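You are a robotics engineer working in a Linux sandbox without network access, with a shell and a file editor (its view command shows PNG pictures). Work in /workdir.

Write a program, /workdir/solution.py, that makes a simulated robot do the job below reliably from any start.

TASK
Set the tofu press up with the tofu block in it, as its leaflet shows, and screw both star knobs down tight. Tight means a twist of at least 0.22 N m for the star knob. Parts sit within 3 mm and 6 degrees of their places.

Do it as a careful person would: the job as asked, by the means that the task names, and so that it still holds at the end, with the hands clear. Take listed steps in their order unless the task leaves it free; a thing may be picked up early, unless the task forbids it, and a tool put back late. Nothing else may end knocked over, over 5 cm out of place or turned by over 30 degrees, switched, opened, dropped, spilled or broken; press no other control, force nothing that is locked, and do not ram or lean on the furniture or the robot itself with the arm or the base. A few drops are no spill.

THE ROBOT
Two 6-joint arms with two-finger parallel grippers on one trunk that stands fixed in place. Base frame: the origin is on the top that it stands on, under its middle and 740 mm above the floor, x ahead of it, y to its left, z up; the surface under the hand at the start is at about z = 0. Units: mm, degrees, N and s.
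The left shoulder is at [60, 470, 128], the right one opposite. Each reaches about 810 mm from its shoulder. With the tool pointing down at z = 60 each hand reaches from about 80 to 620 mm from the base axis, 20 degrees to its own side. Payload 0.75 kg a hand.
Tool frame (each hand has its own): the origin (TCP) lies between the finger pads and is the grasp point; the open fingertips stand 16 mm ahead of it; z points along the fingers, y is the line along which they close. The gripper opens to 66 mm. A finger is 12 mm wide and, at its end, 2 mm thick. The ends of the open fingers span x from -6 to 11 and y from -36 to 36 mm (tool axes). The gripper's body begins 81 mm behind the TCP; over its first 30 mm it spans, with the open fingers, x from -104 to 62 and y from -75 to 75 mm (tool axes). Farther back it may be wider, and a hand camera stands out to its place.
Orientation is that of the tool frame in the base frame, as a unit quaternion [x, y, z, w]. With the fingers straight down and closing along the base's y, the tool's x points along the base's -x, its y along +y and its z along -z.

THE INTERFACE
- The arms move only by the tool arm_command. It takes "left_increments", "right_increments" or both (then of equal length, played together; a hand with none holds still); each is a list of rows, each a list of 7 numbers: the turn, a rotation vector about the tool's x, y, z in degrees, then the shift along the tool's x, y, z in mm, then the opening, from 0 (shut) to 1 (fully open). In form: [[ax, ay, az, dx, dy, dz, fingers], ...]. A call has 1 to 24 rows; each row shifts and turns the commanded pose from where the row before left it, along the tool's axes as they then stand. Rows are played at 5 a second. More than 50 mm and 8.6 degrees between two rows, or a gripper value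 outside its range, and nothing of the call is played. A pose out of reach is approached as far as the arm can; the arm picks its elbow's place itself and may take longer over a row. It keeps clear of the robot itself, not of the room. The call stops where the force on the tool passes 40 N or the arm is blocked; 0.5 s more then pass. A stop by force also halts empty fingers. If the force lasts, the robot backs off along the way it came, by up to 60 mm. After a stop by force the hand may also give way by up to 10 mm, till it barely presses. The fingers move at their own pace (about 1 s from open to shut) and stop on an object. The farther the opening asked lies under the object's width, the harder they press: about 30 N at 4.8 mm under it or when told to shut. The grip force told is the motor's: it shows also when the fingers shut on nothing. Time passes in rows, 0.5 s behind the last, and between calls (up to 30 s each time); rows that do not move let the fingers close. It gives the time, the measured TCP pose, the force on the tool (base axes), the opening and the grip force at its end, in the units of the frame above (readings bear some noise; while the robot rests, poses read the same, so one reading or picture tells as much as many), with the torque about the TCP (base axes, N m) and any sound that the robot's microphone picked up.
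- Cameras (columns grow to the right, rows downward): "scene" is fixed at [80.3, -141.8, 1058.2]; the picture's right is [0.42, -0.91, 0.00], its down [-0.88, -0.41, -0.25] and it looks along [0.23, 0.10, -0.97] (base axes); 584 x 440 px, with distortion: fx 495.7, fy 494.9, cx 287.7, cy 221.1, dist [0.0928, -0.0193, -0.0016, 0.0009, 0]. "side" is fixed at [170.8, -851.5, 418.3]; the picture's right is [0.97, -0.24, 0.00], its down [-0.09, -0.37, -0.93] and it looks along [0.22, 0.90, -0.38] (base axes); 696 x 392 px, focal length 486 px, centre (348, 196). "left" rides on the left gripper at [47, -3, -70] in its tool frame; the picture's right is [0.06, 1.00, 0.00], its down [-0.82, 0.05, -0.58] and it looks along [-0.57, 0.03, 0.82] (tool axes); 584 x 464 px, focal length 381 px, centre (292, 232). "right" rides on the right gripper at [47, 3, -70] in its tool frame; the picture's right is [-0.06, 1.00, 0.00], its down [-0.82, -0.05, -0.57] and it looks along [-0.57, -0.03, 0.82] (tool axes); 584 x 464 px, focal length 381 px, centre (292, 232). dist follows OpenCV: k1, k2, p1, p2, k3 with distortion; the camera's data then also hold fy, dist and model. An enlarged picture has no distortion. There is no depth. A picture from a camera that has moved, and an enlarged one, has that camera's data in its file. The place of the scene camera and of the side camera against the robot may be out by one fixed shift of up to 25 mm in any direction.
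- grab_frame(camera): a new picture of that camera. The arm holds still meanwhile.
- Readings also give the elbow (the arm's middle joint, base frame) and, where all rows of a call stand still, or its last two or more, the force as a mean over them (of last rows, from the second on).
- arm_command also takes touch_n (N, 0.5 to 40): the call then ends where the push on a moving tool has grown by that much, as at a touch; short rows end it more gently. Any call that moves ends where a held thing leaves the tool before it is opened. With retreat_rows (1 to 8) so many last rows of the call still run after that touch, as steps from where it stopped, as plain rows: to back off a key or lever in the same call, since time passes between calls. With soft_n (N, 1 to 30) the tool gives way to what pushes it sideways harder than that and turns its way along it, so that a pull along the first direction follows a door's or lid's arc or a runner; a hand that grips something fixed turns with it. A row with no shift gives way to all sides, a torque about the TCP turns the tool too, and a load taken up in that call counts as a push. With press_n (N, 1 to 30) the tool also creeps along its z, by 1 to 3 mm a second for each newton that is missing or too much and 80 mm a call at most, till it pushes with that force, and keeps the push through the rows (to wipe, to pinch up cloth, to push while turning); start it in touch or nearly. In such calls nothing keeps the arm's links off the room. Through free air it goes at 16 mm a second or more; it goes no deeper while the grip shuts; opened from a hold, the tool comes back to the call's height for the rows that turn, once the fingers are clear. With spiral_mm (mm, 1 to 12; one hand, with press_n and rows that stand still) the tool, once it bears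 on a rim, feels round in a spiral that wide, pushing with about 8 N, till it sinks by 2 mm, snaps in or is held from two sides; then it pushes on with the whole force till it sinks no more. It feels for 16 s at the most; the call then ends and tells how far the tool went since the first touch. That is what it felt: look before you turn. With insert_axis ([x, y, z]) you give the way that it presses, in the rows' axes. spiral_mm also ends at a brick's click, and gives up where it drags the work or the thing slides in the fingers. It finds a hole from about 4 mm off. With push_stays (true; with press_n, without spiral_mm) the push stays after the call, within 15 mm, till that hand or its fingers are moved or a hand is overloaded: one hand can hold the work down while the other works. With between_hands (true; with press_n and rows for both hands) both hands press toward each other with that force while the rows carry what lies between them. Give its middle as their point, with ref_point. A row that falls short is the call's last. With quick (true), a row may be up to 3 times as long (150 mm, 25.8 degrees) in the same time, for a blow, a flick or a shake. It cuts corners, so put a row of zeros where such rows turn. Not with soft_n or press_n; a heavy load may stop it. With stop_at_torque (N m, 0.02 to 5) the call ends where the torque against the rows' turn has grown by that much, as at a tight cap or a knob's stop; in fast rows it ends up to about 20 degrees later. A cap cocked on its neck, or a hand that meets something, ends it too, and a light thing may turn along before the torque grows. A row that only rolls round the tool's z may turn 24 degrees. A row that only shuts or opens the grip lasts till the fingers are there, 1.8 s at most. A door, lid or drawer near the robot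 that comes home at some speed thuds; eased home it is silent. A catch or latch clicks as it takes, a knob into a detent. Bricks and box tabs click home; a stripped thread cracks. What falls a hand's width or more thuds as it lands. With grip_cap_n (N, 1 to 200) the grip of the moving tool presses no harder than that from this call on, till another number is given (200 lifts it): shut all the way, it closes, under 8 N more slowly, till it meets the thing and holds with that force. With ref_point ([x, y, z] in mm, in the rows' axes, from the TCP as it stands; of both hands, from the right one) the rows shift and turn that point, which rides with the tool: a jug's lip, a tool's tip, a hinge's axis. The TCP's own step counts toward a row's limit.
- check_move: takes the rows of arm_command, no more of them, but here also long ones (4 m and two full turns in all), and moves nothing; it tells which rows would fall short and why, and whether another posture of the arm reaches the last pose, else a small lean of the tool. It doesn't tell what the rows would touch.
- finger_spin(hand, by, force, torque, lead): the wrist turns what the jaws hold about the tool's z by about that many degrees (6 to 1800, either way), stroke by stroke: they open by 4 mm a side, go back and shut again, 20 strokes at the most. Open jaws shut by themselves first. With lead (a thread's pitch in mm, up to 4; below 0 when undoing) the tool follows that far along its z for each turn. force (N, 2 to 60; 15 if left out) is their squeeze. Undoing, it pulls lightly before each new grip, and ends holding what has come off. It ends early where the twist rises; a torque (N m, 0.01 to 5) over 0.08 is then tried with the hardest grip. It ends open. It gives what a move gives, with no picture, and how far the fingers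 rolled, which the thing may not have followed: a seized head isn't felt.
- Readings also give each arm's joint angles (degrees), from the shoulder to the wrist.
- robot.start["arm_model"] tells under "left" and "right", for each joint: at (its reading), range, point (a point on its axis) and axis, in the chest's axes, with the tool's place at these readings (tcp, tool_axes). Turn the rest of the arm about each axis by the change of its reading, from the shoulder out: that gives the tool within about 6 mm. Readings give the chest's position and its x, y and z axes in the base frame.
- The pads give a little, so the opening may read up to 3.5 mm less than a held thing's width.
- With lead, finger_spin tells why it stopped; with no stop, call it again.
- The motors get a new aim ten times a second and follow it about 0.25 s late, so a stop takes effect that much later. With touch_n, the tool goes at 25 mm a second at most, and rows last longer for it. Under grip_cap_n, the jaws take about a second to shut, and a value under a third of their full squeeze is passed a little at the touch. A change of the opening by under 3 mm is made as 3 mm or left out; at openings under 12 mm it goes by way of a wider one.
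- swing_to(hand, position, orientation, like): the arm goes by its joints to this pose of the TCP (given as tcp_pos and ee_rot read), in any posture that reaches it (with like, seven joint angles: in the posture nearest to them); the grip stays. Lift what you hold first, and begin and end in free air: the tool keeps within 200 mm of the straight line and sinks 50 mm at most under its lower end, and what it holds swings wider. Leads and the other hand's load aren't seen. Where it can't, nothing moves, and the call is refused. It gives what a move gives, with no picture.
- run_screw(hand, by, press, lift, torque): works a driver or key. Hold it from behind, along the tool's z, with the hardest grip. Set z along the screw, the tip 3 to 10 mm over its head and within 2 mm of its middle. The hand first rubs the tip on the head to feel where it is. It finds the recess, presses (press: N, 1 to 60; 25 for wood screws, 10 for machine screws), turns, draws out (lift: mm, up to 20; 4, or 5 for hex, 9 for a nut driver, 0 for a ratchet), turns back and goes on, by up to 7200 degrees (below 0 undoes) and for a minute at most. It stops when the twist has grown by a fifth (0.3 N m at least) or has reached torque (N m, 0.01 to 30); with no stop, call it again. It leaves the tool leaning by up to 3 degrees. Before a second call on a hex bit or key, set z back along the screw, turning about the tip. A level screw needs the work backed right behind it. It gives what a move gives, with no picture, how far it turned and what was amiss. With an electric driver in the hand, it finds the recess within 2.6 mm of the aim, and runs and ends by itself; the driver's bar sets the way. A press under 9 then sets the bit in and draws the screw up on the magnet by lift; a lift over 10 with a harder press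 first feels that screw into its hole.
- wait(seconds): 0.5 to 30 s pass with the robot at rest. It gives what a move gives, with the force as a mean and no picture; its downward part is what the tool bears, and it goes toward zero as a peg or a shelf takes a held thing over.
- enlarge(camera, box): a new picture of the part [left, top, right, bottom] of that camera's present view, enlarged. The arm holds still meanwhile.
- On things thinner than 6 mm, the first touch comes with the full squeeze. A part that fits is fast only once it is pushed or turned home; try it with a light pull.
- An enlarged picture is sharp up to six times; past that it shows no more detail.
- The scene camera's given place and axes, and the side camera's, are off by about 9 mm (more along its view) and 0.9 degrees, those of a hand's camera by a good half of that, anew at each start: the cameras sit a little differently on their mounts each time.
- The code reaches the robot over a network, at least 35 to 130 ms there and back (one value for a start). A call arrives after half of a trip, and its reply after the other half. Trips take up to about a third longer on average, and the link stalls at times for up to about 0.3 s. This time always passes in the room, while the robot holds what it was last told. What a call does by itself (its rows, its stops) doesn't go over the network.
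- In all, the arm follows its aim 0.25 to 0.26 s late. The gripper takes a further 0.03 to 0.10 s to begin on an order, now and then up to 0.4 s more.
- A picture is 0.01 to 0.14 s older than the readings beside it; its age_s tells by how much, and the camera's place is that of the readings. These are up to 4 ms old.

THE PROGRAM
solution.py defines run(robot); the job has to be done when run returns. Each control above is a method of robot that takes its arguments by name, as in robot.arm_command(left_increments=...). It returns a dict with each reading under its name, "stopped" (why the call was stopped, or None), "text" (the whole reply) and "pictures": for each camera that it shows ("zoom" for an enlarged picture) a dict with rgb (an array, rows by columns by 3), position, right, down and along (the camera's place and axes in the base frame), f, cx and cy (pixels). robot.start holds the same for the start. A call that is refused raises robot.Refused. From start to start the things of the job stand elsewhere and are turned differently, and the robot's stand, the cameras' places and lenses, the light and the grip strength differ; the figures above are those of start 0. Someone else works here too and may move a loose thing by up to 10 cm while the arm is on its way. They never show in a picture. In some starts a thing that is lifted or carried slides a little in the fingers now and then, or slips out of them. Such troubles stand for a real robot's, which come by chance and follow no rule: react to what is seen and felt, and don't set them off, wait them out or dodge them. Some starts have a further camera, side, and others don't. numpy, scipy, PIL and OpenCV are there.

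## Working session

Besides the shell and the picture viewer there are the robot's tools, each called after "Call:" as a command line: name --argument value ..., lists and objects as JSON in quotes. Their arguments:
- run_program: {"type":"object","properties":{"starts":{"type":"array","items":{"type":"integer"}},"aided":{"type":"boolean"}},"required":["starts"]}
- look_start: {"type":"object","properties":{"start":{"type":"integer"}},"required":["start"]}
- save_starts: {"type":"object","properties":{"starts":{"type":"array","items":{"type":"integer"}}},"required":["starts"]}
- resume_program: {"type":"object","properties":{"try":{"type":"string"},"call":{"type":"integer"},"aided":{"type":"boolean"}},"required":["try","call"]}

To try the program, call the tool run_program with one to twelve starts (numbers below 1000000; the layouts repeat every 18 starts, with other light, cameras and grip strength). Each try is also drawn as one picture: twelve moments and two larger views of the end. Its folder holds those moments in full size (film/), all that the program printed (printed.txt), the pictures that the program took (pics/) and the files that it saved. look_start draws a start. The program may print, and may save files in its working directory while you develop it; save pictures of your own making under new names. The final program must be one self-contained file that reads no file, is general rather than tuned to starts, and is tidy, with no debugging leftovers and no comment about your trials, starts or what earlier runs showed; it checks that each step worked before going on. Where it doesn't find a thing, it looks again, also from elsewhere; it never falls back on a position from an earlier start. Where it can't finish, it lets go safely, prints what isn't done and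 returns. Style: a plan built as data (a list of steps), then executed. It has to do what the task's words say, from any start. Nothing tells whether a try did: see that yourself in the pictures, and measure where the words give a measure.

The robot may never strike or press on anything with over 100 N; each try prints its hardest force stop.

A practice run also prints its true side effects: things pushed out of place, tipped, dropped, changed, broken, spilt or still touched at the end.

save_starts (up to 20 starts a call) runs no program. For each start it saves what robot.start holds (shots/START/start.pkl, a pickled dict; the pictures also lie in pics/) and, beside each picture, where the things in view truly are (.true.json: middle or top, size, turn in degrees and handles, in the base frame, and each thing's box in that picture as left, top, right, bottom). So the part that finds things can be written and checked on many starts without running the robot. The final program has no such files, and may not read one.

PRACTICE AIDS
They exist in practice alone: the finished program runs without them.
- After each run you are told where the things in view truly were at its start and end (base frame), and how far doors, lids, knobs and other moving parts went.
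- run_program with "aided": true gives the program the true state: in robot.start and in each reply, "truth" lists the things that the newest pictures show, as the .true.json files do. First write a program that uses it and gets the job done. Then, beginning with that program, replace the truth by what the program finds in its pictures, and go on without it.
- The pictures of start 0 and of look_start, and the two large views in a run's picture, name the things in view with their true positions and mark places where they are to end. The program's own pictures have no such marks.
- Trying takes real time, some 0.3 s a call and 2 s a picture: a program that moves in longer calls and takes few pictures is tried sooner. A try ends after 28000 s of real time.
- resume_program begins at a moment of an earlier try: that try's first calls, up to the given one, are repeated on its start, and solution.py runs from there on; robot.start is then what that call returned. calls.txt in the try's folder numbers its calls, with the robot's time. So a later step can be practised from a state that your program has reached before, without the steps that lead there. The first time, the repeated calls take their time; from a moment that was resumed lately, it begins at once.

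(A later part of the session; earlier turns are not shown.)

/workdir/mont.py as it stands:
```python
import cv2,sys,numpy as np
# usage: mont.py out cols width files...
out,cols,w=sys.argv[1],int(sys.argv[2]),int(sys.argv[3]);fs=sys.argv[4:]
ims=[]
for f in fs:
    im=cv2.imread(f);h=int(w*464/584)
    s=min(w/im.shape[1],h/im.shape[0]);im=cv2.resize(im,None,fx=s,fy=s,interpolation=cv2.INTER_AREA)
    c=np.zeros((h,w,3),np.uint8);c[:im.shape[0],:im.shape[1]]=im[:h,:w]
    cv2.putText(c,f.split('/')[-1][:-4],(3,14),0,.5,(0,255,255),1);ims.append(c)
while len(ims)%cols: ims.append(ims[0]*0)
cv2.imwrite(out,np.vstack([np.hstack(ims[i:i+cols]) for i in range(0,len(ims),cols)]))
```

```bash
cd /workdir && cat src/j_knobs.py src/f_rig.py
```

```text
# ---------------------------------------------------------------- screwing the knobs down

THREAD_PITCH, NOTCH, KNOB_GAP = 1.25, 36 * DEG, 56
SNUG, FIRM, TIGHT = 0.16, 0.37, 0.46  # N m as the wrist reads them, which is with its own friction
HELD_DOWN = 2.8  # mm; the tofu springs back from twice as much
NUDGES = [((52, 16, 26), np.outer([-8.5, -2], X)), ((-52, 16, 26), np.outer([8.5, 2], X)),
          ((0, 0, 24), np.outer([7.5, -7.5, 7.5, 0], Y))]  # where on the board the open fingers go, and how they shift

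Stroke = namedtuple("Stroke", "cost hold angle hands")


class Fitter(Builder):
    def strokes(self, arm, knob):
        """The turns that the arm can give the knob, the best first; each has its hold at the anticlockwise end."""
        options = []
        for lean in range(0, 31, 6):
            holds = [Hold(0, arm, grip, tool_in_part(grip, lean * DEG)) for grip in KNOB.grips[::-1]]
            hands = [Body(hand_shape(KNOB_GAP), knob.pose @ hold.local) for hold in holds]
            postures = [Posture(arm.shoulder, hand.pose) for hand in hands]
            free = [posture.strain() < 0.97 and self.room(arm, posture.tool, 54, [knob], alone=True) > 8 for posture in postures]
            for first, count in itertools.product(range(10), range(1, 7)):
                way = np.arange(first, first + count + 1) % 10
                if all(free[k] for k in way) and np.all(np.diff([postures[k].roll for k in way]) > 0):
                    cost = lean / 12 + 6 / count + max(postures[k].strain() for k in way) ** 4
                    options.append(Stroke(cost, holds[first], count * NOTCH, [hands[k] for k in way]))
        return sorted(options, key=lambda stroke: stroke.cost)

    def wind(self, arm, axis, angle, shift=np.zeros(3), **options):
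        """Turns the tool clockwise about the upright line through a point, which meanwhile shifts by so much."""
        count = int(abs(angle) / (7.5 * DEG)) + 1
        poses = [shifted(turned_about(arm.pose, -Z * angle * share, axis), shift * share)
                 for share in np.linspace(0, 1, count + 1)[1:]]
        return self.follow(arm, poses, **options)

    def track_knob(self, arm, knob):
        """Measures the knob on its rod, and with it where the press now stands."""
        whole = self.view(arm)
        for part in self.landmarks():
            part.loosen(spread(0, 0.5, 1.0, 0) if part is self.base else spread(0.2, 0.2, 0.3, 0.7))
            if self.shows(part, whole):
                self.observe(part, whole, least=0.45)
        view, start = self.close_up(arm, whole, knob.outline_points(), 30), knob.pose
        for angle in (24, -24, 0):
            if self.observe(knob, view, near=spread(1, 12, 2, 2)):
                return
            knob.put(start @ flat(0, 0, angle * DEG), spread(0.7, 12, 0.5, 2), self.base)
        raise Setback("the star knob is not where it was")

    def pull_tight(self, arm, knob, steps):
        """Turns the gripped knob on by small steps; says whether it bore the full twist, or all that the grip gives."""
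        peak = 0.0
        for _ in range(steps):
            self.wind(arm, knob.pose[:3, 3], 2 * DEG)
            peak = max(peak, -arm.twist)
            self.note("    pull", round(arm.gap, 1), round(arm.twist, 2))
            if peak > TIGHT or (peak > FIRM and -arm.twist < peak - 0.18):
                return True
        return False

    def grip_knob(self, arm):
        self.set_fingers(arm, 0)
        if abs(arm.gap - KNOB.grips[0].width + 2.5) > 3:
            self.note("  NOTE gap", arm.gap, arm.force)
            self.set_fingers(arm, KNOB_GAP)
            raise Setback("the fingers missed the star knob")

    def turn_once(self, arm, knob, angle):
        """Grips the knob, turns it once and lets go; gives the angle turned and whether the knob has stopped."""
        self.grip_knob(arm)
        start, axis = arm.pose, knob.pose[:3, 3]
        drift = (axis - apply(self.stand, knob.local[:3, 3])) * [1, 1, 0]
        shift = -unit(drift) * np.clip(0.4 * (norm(drift) - 4), 0, 3) - Z * THREAD_PITCH * angle / (2 * np.pi)
        if angle > 0:
            reply = self.wind(arm, axis, angle, shift, stop_at_torque=SNUG, **self.pressing(arm, 2))
            self.note("  NOTE after", step_between(start, arm.pose)[3:], arm.force, reply["stopped"])
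            stopped = bool(reply["stopped"] or -arm.twist > SNUG) and self.pull_tight(arm, knob, 20)
        else:
            stopped = self.wind(arm, axis, angle, shift)["stopped"]
        turned = wrap(yaw_of(start) - yaw_of(arm.pose) - angle / 2) + angle / 2
        self.note("  turned", round(turned / DEG), stopped, round(arm.twist, 2), "other", self.other(arm).force[2], round(self.other(arm).pose[2, 3], 1), "z", round(knob.local[2, 3], 1), "base", self.base.pose[:2, 3], round(yaw_of(self.base.pose) / DEG, 1), self.heights())
        self.set_fingers(arm, KNOB_GAP)
        self.note("  NOTE open", step_between(start, arm.pose)[3:], arm.force)
        local = flat(np.sign(knob.local[0, 3]) * ROD_AT, 0, yaw_of(knob.local) - turned,
                     knob.local[2, 3] - THREAD_PITCH * turned / (2 * np.pi))
        knob.put(self.base.pose @ local, spread(0.7, 5, 0.3, 0.7), self.base)
        return turned, stopped

    def screw(self, knob, stroke, sense, height):
        """Turns the knob down past this height, or up where the sense is -1; says whether it stopped before."""
        hold, angle = stroke.hold, sense * stroke.angle
        arm, facing = hold.arm, yaw_of(knob.local) + min(angle, 0)

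        def goal():
            spin = facing + wrap(yaw_of(knob.local) - facing, NOTCH)
            return frame(self.base.pose[:3, :3] @ turn(Z * spin), knob.pose[:3, 3]) @ hold.local

        self.note("stroke", arm.name, angle / DEG, "lean", -np.arcsin(hold.local[2, 0]) / DEG)
        self.travel(arm, shifted(goal(), Z * 35))
        self.track_knob(arm, knob)
        self.set_fingers(arm, KNOB_GAP)
        self.steer(arm, goal, (20, 10, 3))
        for _ in range(int(12 * 2 * np.pi / abs(angle))):
            self.track_knob(arm, knob)
            if (height - knob.local[2, 3]) * angle > 0:
                return False
            self.settle(arm, goal(), within=1.0, rounds=5)
            turned, stopped = self.turn_once(arm, knob, angle)
            if stopped:
                return True
            self.wind(arm, knob.pose[:3, 3], wrap(yaw_of(arm.pose) - yaw_of(goal()) + turned) - turned)
        raise Setback("the star knob does not follow its thread")

    def run_down(self, step):
        """Brings the knob to just over its sleeve, from above or, where it has gone too far, from below."""
        knob = self.seated[KNOB.name, step.rod]
        for sense, height in ((-1, KNOB_SEAT + 0.6), (1, KNOB_SEAT + 1.6)):
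            if (knob.local[2, 3] - height) * sense > 0.4:
                stroke = cheapest(stroke for arm in self.arms for stroke in self.strokes(arm, knob))
                if stroke is None:
                    raise Setback("no hand can turn the star knob")
                self.park(self.other(stroke.hold.arm))
                self.screw(knob, stroke, sense, height)
                self.leave(stroke.hold.arm, KNOB_GAP)
        if abs(knob.local[2, 3] - KNOB_SEAT - 1) > 1.6:
            raise Setback("the star knob sticks on its rod")

    def pressing_poses(self, arm, rod):
        """Where the shut fingers can bear on the board's handle, well away from this rod, as (cost, pose), the best first."""
        tips = finger_shape(0).corners
        spot, axis = apply(self.base.pose, (-rod * 28, 0, BOARD_SEAT + BOARD.height)), apply(self.base.pose, X * rod * ROD_AT)
        options = []
        for toward, lean, roll in itertools.product(range(0, 360, 20), (14, 24, 34, 44, 52), range(0, 360, 30)):
            rot = pointing_down(toward * DEG, lean * DEG) @ turn(Z * roll * DEG)
            pose = frame(rot, spot - rot @ tips[(tips @ rot[2]).argmin()])
            near = np.linalg.norm(apply(pose, hand_shape(0).cloud)[:, :2] - axis[:2], axis=1).min()
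            options.append((self.effort(arm, [pose, shifted(pose, Z * LIFT)]) + max(0, 115 - near) / 6 + lean / 30, pose))
        for cost, pose in sorted(options, key=lambda option: option[0]):
            if cost < np.inf and self.room(arm, shifted(pose, -Z * HELD_DOWN), 0, [self.board], alone=True) > 9:
                yield cost, pose

    def teamwork(self, knob, rod):
        """The best stroke of one hand on the knob together with a pose in which the other holds the board down."""
        best = (np.inf, None, None)
        for arm in self.arms:
            strokes = self.strokes(arm, knob)
            for cost, pose in itertools.islice(self.pressing_poses(self.other(arm), rod), 150):
                if not strokes or cost + strokes[0].cost >= best[0]:
                    break
                helper = Body(hand_shape(0), pose)
                apart = functools.cache(lambda hand: self.apart(arm, hand, helper))
                for stroke in itertools.takewhile(lambda stroke: cost + stroke.cost < best[0], strokes):
                    room = min(map(apart, stroke.hands))
                    if room > 8:
                        best = cheapest([best, (cost + stroke.cost + 2 * max(0, 1 - room / 30), stroke, pose)])
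        if best[1] is None:
            raise Setback("the hands cannot both get at the press")
        self.note("team", best[1].hold.arm.name, round(best[0], 1))
        return best[1:]

    def gauge(self, arm):
        """Measures the board's height; gives how far it lies under its seat at each rod."""
        whole = self.view(arm)
        self.base.loosen(spread(0, 0.2, 0.5, 0))
        self.board.loosen(spread(0.8, 0.2, 0.4, 2.5))
        if not (self.observe(self.base, whole, least=0.45) and self.observe(self.board, whole, least=0.45)):
            raise Setback("the press is not where it was")
        return self.board_sink()

    def hold_board(self, arm, pose, rod):
        """Presses the board down with one hand, under the other's eye; says whether it gave way at this rod."""
        watcher, local = self.other(arm), inverse(self.base.pose) @ pose

        def goal():
            return self.base.pose @ local

        self.park(watcher)
        self.set_fingers(arm, 0)
        self.travel(arm, shifted(goal(), Z * LIFT))
        self.sight(arm, [arm])
        self.watch(watcher, [self.board, self.base], self.board.pose[:3, 3])
        self.gauge(watcher)
        self.steer(arm, goal, (20, 10, 5))
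        self.settle(arm, shifted(goal(), Z * 3), rounds=5)
        for _ in range(30):
            sink = self.gauge(watcher)
            self.note("  NOTE press", np.array(list(sink.values())), arm.pose[:3, 3] - goal()[:3, 3], arm.force, (inverse(self.base.pose) @ self.board.pose @ flat(0, 0))[:2, 3], self.heights())
            if sink[rod] > HELD_DOWN or sink[-rod] > max(sink[rod], 0) + 3 or arm.force[2] > BEARING:
                break
            self.follow(arm, [shifted(arm.pose, -Z * 1.5)])
        return sink[rod] > HELD_DOWN / 2

    def nudge(self, arm, point):
        """Moves the tool sideways to the point, or until it is resisted."""
        for _ in range(10):
            way = (point - arm.pose[:3, 3]) * [1, 1, 0.3]
            if norm(way[:2]) < 1.2 or arm.force[:2] @ unit(way[:2]) < -BEARING:
                break
            self.follow(arm, [shifted(arm.pose, unit(way) * min(norm(way), 3))])

    def free_board(self):
        """Nudges the board's handle from all sides, so that the board drops off the shoulders under the rods' threads."""
        self.clear_hands()
        for tip, shifts in NUDGES:
            hold = self.best_hold(self.board, self.board.pose, LIFT, choices=grips([tip], (0, 180), 6))
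            if hold.arm:
                self.note("hold nudge", hold.arm.name, round(hold.cost, 2), hold.grip.facing / DEG, "lean", round(-np.arcsin(hold.local[2, 0]) / DEG))
                self.park(self.other(hold.arm))
                self.reach_for(self.board, hold)
                for shift in shifts:
                    self.nudge(hold.arm, apply(self.board.pose, hold.local[:3, 3] + shift))
                self.rise(hold.arm, 45)

    def tighten(self, step):
        """Screws the knob tight while the other hand holds the board down, and tries it again with the board let go."""
        knob = self.seated[KNOB.name, step.rod]
        self.run_down(step)
        stroke, pose = self.teamwork(knob, step.rod)
        arm, helper = stroke.hold.arm, self.other(stroke.hold.arm)
        if not self.hold_board(helper, pose, step.rod):
            self.free_board()
            raise Setback("the board catches on a rod")
        stopped = self.screw(knob, stroke, 1, KNOB_SEAT - 1.5)
        self.rise(helper, 30)
        if stopped:
            self.grip_knob(arm)
            stopped = self.pull_tight(arm, knob, 8)
        self.leave(arm, KNOB_GAP)
        self.track_knob(arm, knob)
        self.park_both()
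        self.set_fingers(helper, FULL_GAP)
        self.note("  NOTE tight", stopped, knob.local[2, 3], self.heights())
        if not stopped or knob.local[2, 3] > KNOB_SEAT + 2:
            raise Setback("the star knob is not tight on its seat")


# ---------------------------------------------------------------- moving and looking

WALL_BEHIND_LEAFLET = 205.0
OWN_BERTH = 14.0  # mm; the robot keeps about this far from its own body
BEARING = 9.0  # N upward on the tool: clearly more than the joints' friction shows


class Setback(Exception):
    """A step did not work out and may be tried again."""


class Rig:
    """The robot with its two arms and its cameras, and the things that stand in their way."""

    def __init__(self, robot):
        self.robot, self.belief = robot, Belief()
        self.arms = [Arm(self.belief, name, robot.start) for name in ("left", "right")]
        self.scene = Node(self.belief, camera_pose(robot.start["pictures"]["scene"]), spread(1.0, 1.0, 12, 14))
        self.inventory = [Part(self.belief, kind) for kind in INVENTORY]
        self.leaflet, self.base, self.board = self.inventory[:3]
        self.stand = None  # where the base stood at first
        self.fixtures = [Body(column_shape((108, 50), (84, 110)), np.eye(4)),
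                         Body(column_shape((56, 700)), frame(turn(-Y * 17 * DEG), Z * 100))]
        self.fixtures += [Body(column_shape((216, 14), (166, 115), (140, 140)), flat(*arm.shoulder[:2])) for arm in self.arms]

    @property
    def parts(self):
        return [part for part in self.inventory if part.found and (self.base.found or part.parent is not self.base)]

    def other(self, arm):
        return self.arms[arm is self.arms[0]]

    def call(self, control, **arguments):
        try:
            reply = getattr(self.robot, control)(**arguments)
        except self.robot.Refused as refusal:
            raise Setback("the robot refused a move: " + str(refusal)) from refusal
        for arm in self.arms:
            arm.take_in(reply)
        return reply

    def play(self, arm, rows, **options):
        for first in range(0, len(rows), 24):
            reply = self.call("arm_command", **{arm.name + "_increments": rows[first:first + 24]}, **options)
            if arm.held and (arm.gap < max(0.8, arm.held_gap - 4) or "left the tool" in (reply["stopped"] or "")):
                self.note("  LOST", arm.held.name, arm.pose[:3, 3], arm.gap, reply["stopped"], reply.get("sound"))
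                part = arm.release()
                part.found, part.fallen = False, True
                raise Setback("the " + part.name + " slipped out of the fingers")
            if reply["stopped"]:
                break
        return reply

    def row(self, arm, start=np.eye(4), end=np.eye(4)):
        step = inverse(start) @ end
        return [*map(float, turn_of(step[:3, :3]) / DEG), *map(float, step[:3, 3]), arm.opening / FULL_GAP]

    def follow(self, arm, poses, stride=35.0, **options):
        """Moves the tool through true poses, in rows of at most stride mm."""
        rows, last = [], arm.read
        for goal in map(arm.reading_for, poses):
            start, step = last, step_between(last, goal)
            count = int(max(norm(step[3:]) / stride, norm(step[:3]) / (8 * DEG))) + 1
            for k in range(1, count + 1):
                now = moved(start, step * k / count)
                rows.append(self.row(arm, last, now))
                last = now
        return self.play(arm, rows, **options)

    def settle(self, arm, goal, within=1.0, rounds=8):
        """Works off what sag and friction leave between the tool and its goal, unless the tool bears on something."""
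        for gain in [1.0] + [0.7] * (rounds - 1):
            step = step_between(arm.pose, goal)
            if arm.force[2] > BEARING or (norm(step[3:5]) < within and abs(step[5]) < within + 1
                                          and norm(step[:3]) < (0.3 + 0.4 * within) * DEG):
                break
            self.follow(arm, [moved(arm.pose, gain * step)], stride=10)

    def pressing(self, arm, force):
        """The options with which a call keeps pushing straight down."""
        return {"press_n": force, "insert_axis": [float(v) for v in -arm.pose[2, :3]]}

    def set_fingers(self, arm, gap, **options):
        arm.opening = float(np.clip(gap, 0, FULL_GAP))
        return self.play(arm, [self.row(arm)] * 3, **options)

    # ---- looking

    def view(self, camera, box=None):
        """A picture from the scene camera or from an arm's, whole or of a part of it."""
        name, eye = ("scene", camera) if camera is self.scene else (camera.name, camera.camera)
        if box is None:
            return View(self.robot.grab_frame(camera=name)["pictures"][name], eye)
        return View(self.robot.enlarge(camera=name, box=box)["pictures"]["zoom"], eye)

    def close_up(self, camera, whole, points, margin=25):
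        """An enlarged picture of the points, or the whole one where that gains little."""
        pixels = whole.project(points)
        pixels = pixels[whole.inside(pixels, -30)]
        if not len(pixels):
            return whole
        low, high = (pixels.min(0) - margin).clip(0), np.minimum(pixels.max(0) + margin, whole.size)
        share = max(((high - low) / whole.size).max(), 0.2)
        if share > 0.75:
            return whole
        size = np.round(share * whole.size)
        corner = ((low + high - size) / 2).clip(0, whole.size - size)
        return self.view(camera, [int(v) for v in (*corner, *(corner + size))])

    def screens(self, part, eye):
        """Everything that may hide the part from this camera."""
        hands = [Body(finger_shape(round(arm.gap), 1.5) if eye is arm.camera else hand_shape(round(arm.gap)), arm.pose)
                 for arm in self.arms]
        return hands + [Body(p.shape, p.pose) for p in self.parts if p is not part]

    def shows(self, part, view):
        """Whether enough of the part should be in the view to measure it."""
        return len(Outline(view, part, self.screens(part, view.eye))) >= 25

    def observe(self, part, view, least=0.55, near=None):
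        """Matches the part to the view and, where it agrees well enough, learns from it."""
        fit = part.fit([view], self.screens(part, view.eye), near)
        good = fit.share >= least and fit.count >= 15 and fit.surprise < 40
        self.trace(part, view, fit, good)
        if good:
            fit.accept()
        return good

    def doubt(self, part, eye):
        """How many mm the part may be off, as the camera sees it."""
        at = part.pose[:3, 3]
        jacobian = (part.jacobian(at) - eye.jacobian(at))[3:]
        return float(np.sqrt(np.trace(jacobian @ self.belief.cov @ jacobian.T)))

    def look(self, camera, part, whole=None, least=0.55):
        """Measures the part in an enlarged picture; where its place is uncertain, in the whole picture first."""
        whole = whole or self.view(camera)
        doubt = self.doubt(part, whole.eye)
        if doubt > 7 and not self.observe(part, whole, least):
            return False
        return self.observe(part, self.close_up(camera, whole, part.outline_points(), 12 + 5 * min(doubt, 7)), least)

    def viewpoint(self, arm, target, facing, elevation, distance):
        """The tool pose from which the hand's camera sees the target a little beyond the fingertips."""
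        rot = pointing_down(facing, 66 * DEG - elevation)
        eye = target - distance * (np.cos(elevation) * heading(facing) - np.sin(elevation) * Z)
        return frame(rot, eye - rot @ arm.camera.local[:3, 3])

    # ---- keeping clear

    def room(self, arm, pose, gap=None, ignore=(), load=None, alone=False):
        """How far the arm, and a load given in the tool frame, keep from everything with the tool at this pose."""
        hand = Body(hand_shape(round(arm.opening if gap is None else gap)), pose)
        links = Posture(arm.shoulder, pose).links()
        movers = [hand] if load is None else [hand, Body(load.shape, pose @ load.pose)]
        least = min(30.0, apply(pose, hand.shape.cloud[hand.shape.cloud[:, 2] < 0])[:, 2].min())
        for thing in self.parts + self.fixtures:
            if thing is not arm.held and thing not in ignore:
                body, berth = Body(thing.shape, thing.pose), OWN_BERTH * (thing in self.fixtures)
                least = min(least, *(clearance(mover, body, 30 + berth) - berth for mover in movers),
                            body.shape.distance(apply(inverse(body.pose), links[5:]), 75) - 45)
        if self.leaflet.found:
            least = min(least, WALL_BEHIND_LEAFLET - apply(inverse(self.leaflet.pose) @ pose, hand.shape.cloud)[:, 0].max())
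        other = self.other(arm)
        return least if alone else min(least, self.apart(arm, hand, Body(hand_shape(round(other.gap)), other.pose)))

    def apart(self, arm, hand, other_hand):
        """How far the two arms keep from each other, with the hands like this."""
        own, others = Posture(arm.shoulder, hand.pose).links(), Posture(self.other(arm).shoulder, other_hand.pose).links()
        return min(np.linalg.norm(own[:, None] - others, axis=2).min() - 105, clearance(hand, other_hand, 45) - 15,
                   *(body.shape.distance(apply(inverse(body.pose), links), 85) - 55
                     for body, links in ((hand, others), (other_hand, own))))

    def within_reach(self, arm, pose):
        """The pose, with the fingers leaning outward as far as is needed to reach it."""
        for _ in range(30):
            posture = Posture(arm.shoulder, pose)
            if posture.span < 592 and posture.pitch < 116 * DEG:
                break
            pose = turned_about(pose, -posture.axes[1] * 2 * DEG, pose[:3, 3])
        return pose

    def sweep(self, arm, start, end, curved):
        """Poses from start to end along which the wrist rolls evenly, so that it stays off its stops."""
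        first, last = Posture(arm.shoulder, start), Posture(arm.shoulder, end)
        a, b = start[:3, 3] - arm.shoulder, end[:3, 3] - arm.shoulder
        count = int(max(norm(b - a) / 30, abs(last.roll - first.roll) / (14 * DEG),
                        norm(end[:3, 2] - start[:3, 2]) / (7 * DEG))) + 1
        poses = []
        for share in np.arange(1, count) / count:
            point = a + share * (b - a)
            if curved:
                point[:2] = unit(point[:2]) * (norm(a[:2]) + share * (norm(b[:2]) - norm(a[:2])))
            along = unit(start[:3, 2] + share * (end[:3, 2] - start[:3, 2]))
            across = unit(np.cross(along, start[:3, 0]))
            pose = self.within_reach(arm, frame(np.column_stack([np.cross(across, along), across, along]), arm.shoulder + point))
            roll = first.roll + share * (last.roll - first.roll)
            poses.append(pose @ frame(turn(Z * (roll - Posture(arm.shoulder, pose).roll))))
        return poses + [end]

    def route(self, arm, goal):
        """The lowest way up, across and down to the goal that keeps clear of everything."""
        start, load = arm.pose, arm.held and Body(arm.held.shape, arm.held.local)
        margin = min(22.0, *(self.room(arm, pose, load=load) - 2 for pose in (start, goal)))
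        floor, best = max(start[2, 3], goal[2, 3]), (-np.inf, None)
        for height, curved in itertools.product((0, 130, 170, 205, 240, 290, 340), (False, True)):
            if 0 < height < floor + 10:
                continue
            corners = [start, *(self.within_reach(arm, shifted(p, Z * (height - p[2, 3]))) for p in (start, goal) if height), goal]
            poses = [p for a, b in zip(corners, corners[1:]) for p in self.sweep(arm, a, b, curved)]
            spare = np.inf
            for pose in poses[:-1]:
                away = min(norm(pose[:2, 3] - end[:2, 3]) for end in (start, goal))
                spare = min(spare, self.room(arm, pose, load=load) - min(22.0, margin + 0.4 * away),
                            100 * (1.08 - Posture(arm.shoulder, pose).strain()))
                if spare < best[0]:
                    break
            if spare >= 0:
                return poses
            best = max(best, (spare, poses), key=lambda entry: entry[0])
        if best[0] < -14:
            self.note("NOWAY", best[0], start[:3, 3], goal[:3, 3], [(round(self.room(arm, p, load=load)), round(Posture(arm.shoulder, p).strain(), 2)) for p in best[1]])
            raise Setback("there is no clear way for the " + arm.name + " arm")
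        return best[1]

    def travel(self, arm, goal, within=3.0):
        reply = self.follow(arm, self.route(arm, goal), stride=22.0 if arm.held else 40.0)
        if reply["stopped"]:
            raise Setback("the " + arm.name + " arm was stopped: " + reply["stopped"])
        self.settle(arm, goal, within)

    def rise(self, arm, height):
        self.follow(arm, [self.within_reach(arm, shifted(arm.pose, Z * height * k / 3)) for k in (1, 2, 3)], stride=10)

    def park(self, arm):
        pose = frame(pointing_down(arm.side * 16 * DEG), arm.shoulder + (170, arm.side * 50, 172))
        if norm(arm.pose[:3, 3] - pose[:3, 3]) > 40:
            self.travel(arm, pose, within=25)

    def park_both(self):
        """Parks first whichever arm has a clear way."""
        with contextlib.suppress(Setback):
            self.park(self.arms[0])
        for arm in self.arms[::-1]:
            self.park(arm)

    def viewpoints(self, arm, target, facing, swings, elevations, distances, room=20):
        """The poses, out of those tried, from which the arm can freely look at the target."""
        for swing, elevation, distance in itertools.product(swings, elevations, distances):
            pose = self.viewpoint(arm, target, facing + swing * DEG, elevation * DEG, distance)
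            if Posture(arm.shoulder, pose).strain() < 1 and self.room(arm, pose, FULL_GAP) > room:
                yield pose

    def vantage(self, arm, parts, target):
        """The pose from which the arm's camera would best measure all of these parts, if there is one."""
        options = []
        for pose in self.viewpoints(arm, target, bearing(arm.shoulder, target), range(-100, 101, 25), (22, 36, 50), (270, 340), 26):
            lens = Lens(Body(None, pose @ arm.camera.local), *arm.optics)
            hands = [Body(finger_shape(round(FULL_GAP), 1.5), pose), Body(hand_shape(round(self.other(arm).gap)), self.other(arm).pose)]
            blur = sum(Outline(lens, part, hands + [p for p in self.parts if p is not part], 12).blur(90) for part in parts)
            options.append((blur + 0.3 * max(0, Posture(arm.shoulder, pose).strain()) ** 4, pose))
        return cheapest(options, (0, None))[1]
```

```bash
cd /workdir && cat kt; cut -c1-170 runs/068_start82/printed.txt | head -70
```

```text
#!/bin/bash
grep "turned\|== \|stroke\|Setback\|NOTE\|pull\|felt" runs/$1/fits.txt | sed 's/  */ /g; s/other \([^ ]*\) [^ ]* z / o\1 z/; s/sle[0-9]* //g; s/np.float64(\(-\?[0-9]*\.[0-9]\)[0-9e-]*)/\1/g; s/# turned /T/; s/False/F/; s/\([0-9]\.[0-9][0-9]\)[0-9]*/\1/g; s/base //; s/# NOTE //; s/None//; s/\[ /[/g; s/ \]/]/g' | cut -c1-${2:-130} | awk '/pull/{printf "(%s %s)",$3,$4;next}/^after|^T/{printf "%s ",$0;next}{print}'
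sed 's/ *$//' runs/$1/printed.txt | grep -A12 Traceback | grep -v '^ *[~^]*$' | cut -c1-200
== 2 put the draining grid into the pan call 124 cpu 1
hold draining grid left 3.61 [-56.6   0.   19. ] 180.0 lean 0  
Setback: the draining grid is not where it was
  candidate draining grid 0.54 [  4.   244.37] 145
hold draining grid left 4.63 [-56.6   0.   19. ] 0.0 lean -12  
  grip draining grid 31.1 200 [-59.69   0.42  24.13] [ 0.8 -0.4  5.3]
  load [-59.51  -0.1   24.11] 1.4 31.1
  LOST draining grid [ 44.55 224.6  176.62] 0.0 stopped in row 9 (left hand): the held thing left the tool; the commanded pose is now the measured one None
Setback: the draining grid slipped out of the fingers
  candidate draining grid 0.65 [ 82. 178.] 160
hold draining grid left 4.18 [-56.6   0.   19. ] 0.0 lean -12  
  grip draining grid 31.1 200 [-59.56   0.88  23.17] [ 0.1 -0.5  4.6]
  load [-58.99   0.07  23.06] 0.9 31.1
  LOST draining grid [126.51 169.51 168.12] 0.0 stopped in row 8 (left hand): the held thing left the tool; the commanded pose is now the measured one None
Setback: the draining grid slipped out of the fingers
  candidate draining grid 0.95 [166. 181.] 175
hold draining grid left 3.6 [56.6  0.  19. ] 180.0 lean -12  
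  grip draining grid 31.1 200 [-60.32  -0.5   22.65] [0.5 0.2 3.4]
  load [-60.31  -0.41  22.39] 12.6 31.1
  load [-61.25  -0.15  22.01] 0.7 31.1
  load [-61.32   0.02  22.16] 0.2 31.1
  load [-60.19  -0.5   22.82] 1.4 31.1
  NOTE hover 2 [-0.46 -0.29  0.14  0.35 -0.04 -0.32] [ 0.9 -3.5 -1. ]
  load [-55.05  -1.92  27.56] 1.1 31.1
  NOTE seen [-0.57 -0.91  0.26 -0.13 -5.69  3.15]
  NOTE hover 19 [ 0.1  -0.05  0.19  0.26 -0.34 -1.32] [ 2.1 -1.4  1.9]
  load [-57.43  -2.43  19.25] 6.5 31.1
  NOTE seen [ 6.31 -1.33  0.57  0.54 -0.26 -3.53]
CONFIRM draining grid 1 [9.11 0.74 1.82 2.64] [-8.98  0.63]
Setback: the draining grid does not sit right
hold draining grid right 4.01 [56.6  0.  19. ] 0.0 lean 6  
  grip draining grid 31.1 200 [58.45  1.12 27.91] [-1.5 -4.4  2. ]
  load [59.59  0.53 23.51] 3.6 31.1
  load [59.69  0.73 22.73] 0.2 31.1
  load [59.88  0.62 22.66] 0.1 31.1
  load [59.71  0.54 23.08] 0.3 31.1
  NOTE hover 4 [ 0.25 -0.21 -0.06 -0.42 -0.12 -1.91] [-0.7 -2.2  0.2]
  load [59.92  0.61 22.57] 0.4 31.1
  NOTE seen [ 0.26 -0.2  -0.02 -0.57 -0.41 -2.64]
CONFIRM draining grid 2 [1.34 0.38 0.04 0.09] [1.37 0.17]
DONE
                                                                                                                                                                          
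```

```bash
cd /workdir && cut -c1-190 runs/068_start82/fits.txt | sed -n '/12.6 31.1/,/does not sit/p' | head -70; cat exp/dev.py | head -80
```

```text
#   load [-60.31  -0.41  22.39] 12.6 31.1
fit043 right base ok sh 0.87 n 315 sur 2.1 rot [ 0.15 -0.14 -0.28] pos [1.86 0.75 1.56] TRUE-est [-0. -1. -2.] tilt 0
fit044 left base ok sh 0.94 n 157 sur 0.9 rot [ 0.09  0.1  -0.02] pos [-1.04  0.65 -0.27] TRUE-est [ 2. -1. -0.] tilt 0
fit045 right draining grid ok sh 0.78 n 356 sur 0.4 rot [-0.45  0.06  0.08] pos [ 0.27 -0.47  0.36] TRUE-est [ 1.  0. -1.] tilt 0
fit046 left draining grid ok sh 0.61 n 114 sur 7.3 rot [-0.53  0.06 -0.05] pos [-0.22 -0.77 -0.28] TRUE-est [ 2.  1. -0.] tilt 0
#   load [-61.25  -0.15  22.01] 0.7 31.1
fit047 right base ok sh 0.88 n 318 sur 3.8 rot [-0.08  0.05 -0.  ] pos [ 0.32 -0.29  0.05] TRUE-est [ 2. -1. -0.] tilt 0
fit048 left base ok sh 0.96 n 157 sur 0.6 rot [-0.02  0.01  0.03] pos [-0.07  0.01  0.34] TRUE-est [ 2. -1. -1.] tilt 0
fit049 right draining grid ok sh 0.79 n 350 sur 0.9 rot [ 0.47 -0.07 -0.01] pos [ 0.39  0.99 -0.8 ] TRUE-est [ 1. -0.  0.] tilt 1
fit050 left draining grid ok sh 0.56 n 115 sur 6.5 rot [-0.46  0.01 -0.06] pos [-0.23 -1.11  0.37] TRUE-est [ 2.  1. -0.] tilt 1
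#   load [-61.32   0.02  22.16] 0.2 31.1
fit051 right base ok sh 0.87 n 324 sur 1.6 rot [-0.07  0.12  0.03] pos [-0.16 -0.43  0.14] TRUE-est [ 2. -1. -0.] tilt 0
fit052 left base ok sh 0.89 n 175 sur 2.9 rot [-0.1  -0.05 -0.03] pos [ 0.07 -0.49  0.78] TRUE-est [ 2. -1. -1.] tilt 0
fit053 right draining grid ok sh 0.76 n 293 sur 6.3 rot [ 0.86  0.3  -0.15] pos [-0.52  2.61 -1.71] TRUE-est [ 2. -1.  1.] tilt 1
fit054 left draining grid ok sh 0.69 n 85 sur 2.1 rot [ 0.19 -0.09  0.01] pos [ 0.06 -0.26  0.57] TRUE-est [ 2. -0.  0.] tilt 1
#   load [-60.19  -0.5   22.82] 1.4 31.1
#   NOTE hover 2 [-0.46 -0.29  0.14  0.35 -0.04 -0.32] [ 0.9 -3.5 -1. ]
fit055 right base ok sh 0.87 n 318 sur 2.1 rot [-0.08 -0.01 -0.02] pos [ 0.21 -0.57  0.26] TRUE-est [ 2. -0. -1.] tilt 0
fit056 left base ok sh 0.89 n 184 sur 3.5 rot [0.06 0.05 0.05] pos [-0.13  0.51 -0.11] TRUE-est [ 2. -1. -0.] tilt 0
fit057 right draining grid ok sh 0.81 n 258 sur 3.3 rot [-0.16  0.12 -0.04] pos [-0.03  2.06 -1.13] TRUE-est [ 2. -3.  1.] tilt 0
fit058 left draining grid BAD sh 0.70 n 116 sur 52.8 rot [ 0.46  0.56 -0.07] pos [ 0.28  4.93 -2.79] TRUE-est [ 2. -7.  3.] tilt 0
fit059 right draining grid ok sh 0.75 n 256 sur 0.3 rot [0.07 0.15 0.03] pos [-0.13  1.84 -1.11] TRUE-est [ 2. -4.  2.] tilt 0
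fit060 left draining grid ok sh 0.65 n 107 sur 12.2 rot [0.23 0.39 0.06] pos [ 0.13  3.24 -1.97] TRUE-est [ 2. -7.  4.] tilt 0
#   load [-55.05  -1.92  27.56] 1.1 31.1
#   NOTE seen [-0.57 -0.91  0.26 -0.13 -5.69  3.15]
#   NOTE hover 19 [ 0.1  -0.05  0.19  0.26 -0.34 -1.32] [ 2.1 -1.4  1.9]
fit061 right base ok sh 0.86 n 311 sur 1.0 rot [-0.07  0.05  0.02] pos [-0.19 -0.2  -0.01] TRUE-est [ 2. -1. -0.] tilt 0
fit062 left base ok sh 0.94 n 176 sur 0.5 rot [-0.02  0.02  0.03] pos [-0.26 -0.2  -0.12] TRUE-est [ 2. -1. -0.] tilt 0
fit063 right draining grid ok sh 0.71 n 300 sur 30.3 rot [-5.64  1.62 -0.6 ] pos [-1.79 -2.78  6.84] TRUE-est [ 2. -7.  4.] tilt 7
fit064 left draining grid BAD sh 0.53 n 94 sur 15.6 rot [-0.01  0.23 -0.11] pos [ 0.1   2.52 -1.78] TRUE-est [ 2. -9.  6.] tilt 7
fit065 right draining grid ok sh 0.70 n 298 sur 0.1 rot [-0.64 -0.25  0.25] pos [ 0.06 -0.75  0.71] TRUE-est [ 2. -6.  3.] tilt 7
fit066 left draining grid BAD sh 0.52 n 93 sur 13.7 rot [ 0.29  0.22 -0.14] pos [-0.13  3.29 -2.05] TRUE-est [ 2. -9.  5.] tilt 7
#   load [-57.43  -2.43  19.25] 6.5 31.1
#   NOTE seen [ 6.31 -1.33  0.57  0.54 -0.26 -3.53]
fit067 right base ok sh 0.86 n 345 sur 0.4 rot [-0.07  0.03  0.05] pos [-0.11 -0.15  0.05] TRUE-est [ 2. -1. -0.] tilt 0
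fit068 right draining grid BAD sh 0.42 n 331 sur 12.8 rot [-0.96  1.45 -1.64] pos [-1.26  3.85 -0.27] TRUE-est [ 3. -7. 10.] tilt 8
fit069 left base ok sh 0.82 n 270 sur 0.8 rot [ 0.12 -0.03  0.05] pos [ 0.83  0.91 -0.32] TRUE-est [ 1. -2.  0.] tilt 0
fit070 left draining grid BAD sh 0.65 n 389 sur 51.6 rot [-2.21 -0.7   1.81] pos [ 1.86 -4.85  6.09] TRUE-est [1. 1. 3.] tilt 8
fit071 left base ok sh 0.88 n 382 sur 1.4 rot [ 0.23  0.16 -0.03] pos [-0.17  1.2  -0.83] TRUE-est [ 2. -2.  1.] tilt 0
fit072 left draining grid BAD sh 0.75 n 482 sur 83.2 rot [-4.31 -0.56  2.3 ] pos [ 2.8  -3.93  6.16] TRUE-est [-0. -0.  3.] tilt 8
fit073 left base ok sh 0.82 n 269 sur 0.2 rot [-0.04 -0.01  0.05] pos [-0.09 -0.45 -0.19] TRUE-est [ 2. -1. -0.] tilt 0
fit074 left draining grid ok sh 0.68 n 373 sur 33.4 rot [-1.56  2.34 -1.27] pos [-0.45 -4.94  2.59] TRUE-est [2. 2. 7.] tilt 8
# CONFIRM draining grid 1 [9.11 0.74 1.82 2.64] [-8.98  0.63]
# Setback: the draining grid does not sit right
import time,pickle,sys
np.set_printoptions(precision=2,suppress=True,linewidth=170)
def draw(view,bodies,others=(),within=1.5):
    im=(view.rgb*view.tint).clip(0,255).astype(np.uint8)[:,:,::-1].copy()
    for b in bodies:
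        o=Outline(view,b,others)
        if not len(o): continue
        for p,a in zip(o.pixels,o.agreement(within)):
            cv2.circle(im,tuple(int(round(v*16)) for v in p),14,(255,60,0) if a else (0,0,255),-1,cv2.LINE_AA,4)
    return im
NFIT=[0];LOGF=open("fits.txt","w")
def trace(self,part,view,fit,good):
    s=step_between(fit.expected,fit.pose);NFIT[0]+=1
    cam=view.eye.parent.name if view.eye.parent else 'scene'
    LOGF.write(f"fit{NFIT[0]:03d} {cam} {part.name} {'ok' if good else 'BAD'} sh {fit.share:.2f} n {fit.count} sur {fit.surprise:.1f} rot {s[:3]/DEG} pos {s[3:]}{true_of(self,part,fit)}\n");LOGF.flush()
    cv2.imwrite(f'fit{NFIT[0]:03d}.jpg',draw(view,[Body(part.shape,fit.pose)],self.screens(part,view.eye)),[cv2.IMWRITE_JPEG_QUALITY,80])
Rig.trace=trace
def note(self,*w):
    print(*w);LOGF.write('# '+' '.join(map(str,w))+'\n');LOGF.flush()
Rig.note=note

def true_of(g,part,fit):
    r=getattr(g.robot,'last',None)
    if not r or part is g.leaflet: return ''
    t=r['truth'];t=t['things'] if isinstance(t,dict) else t
    c=apply(fit.pose,Z*part.kind.height/2)
    t=[x for x in t if x['name']=={'base':'press base'}.get(part.name,part.name)]
    if not t: return ''
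    x=min(t,key=lambda x:norm(c-x['centre']))
    return f" TRUE-est {(x['centre']-c).round()} tilt {x.get('tilt')}"+(f" {x['size']}" if part.kind is TOFU else '')

def heights(self):
    r=getattr(self.robot,'last',None)
    if not r: return ''
    t=r['truth'];t=t['things'] if isinstance(t,dict) else t
    return ' '.join(x['name'].split()[-1][:3]+'%d'%x['foot_top_z'][0] for x in t if x['name'].split()[-1] in('board','sleeve','knob'))
Rig.heights=heights
```

```bash
cd /workdir && D=runs/068_start82; python3 mont.py tmp/m.png 3 560 $D/fit053.jpg $D/fit057.jpg $D/fit060.jpg $D/fit054.jpg $D/fit063.jpg $D/fit064.jpg
```

```text
(no output)
```

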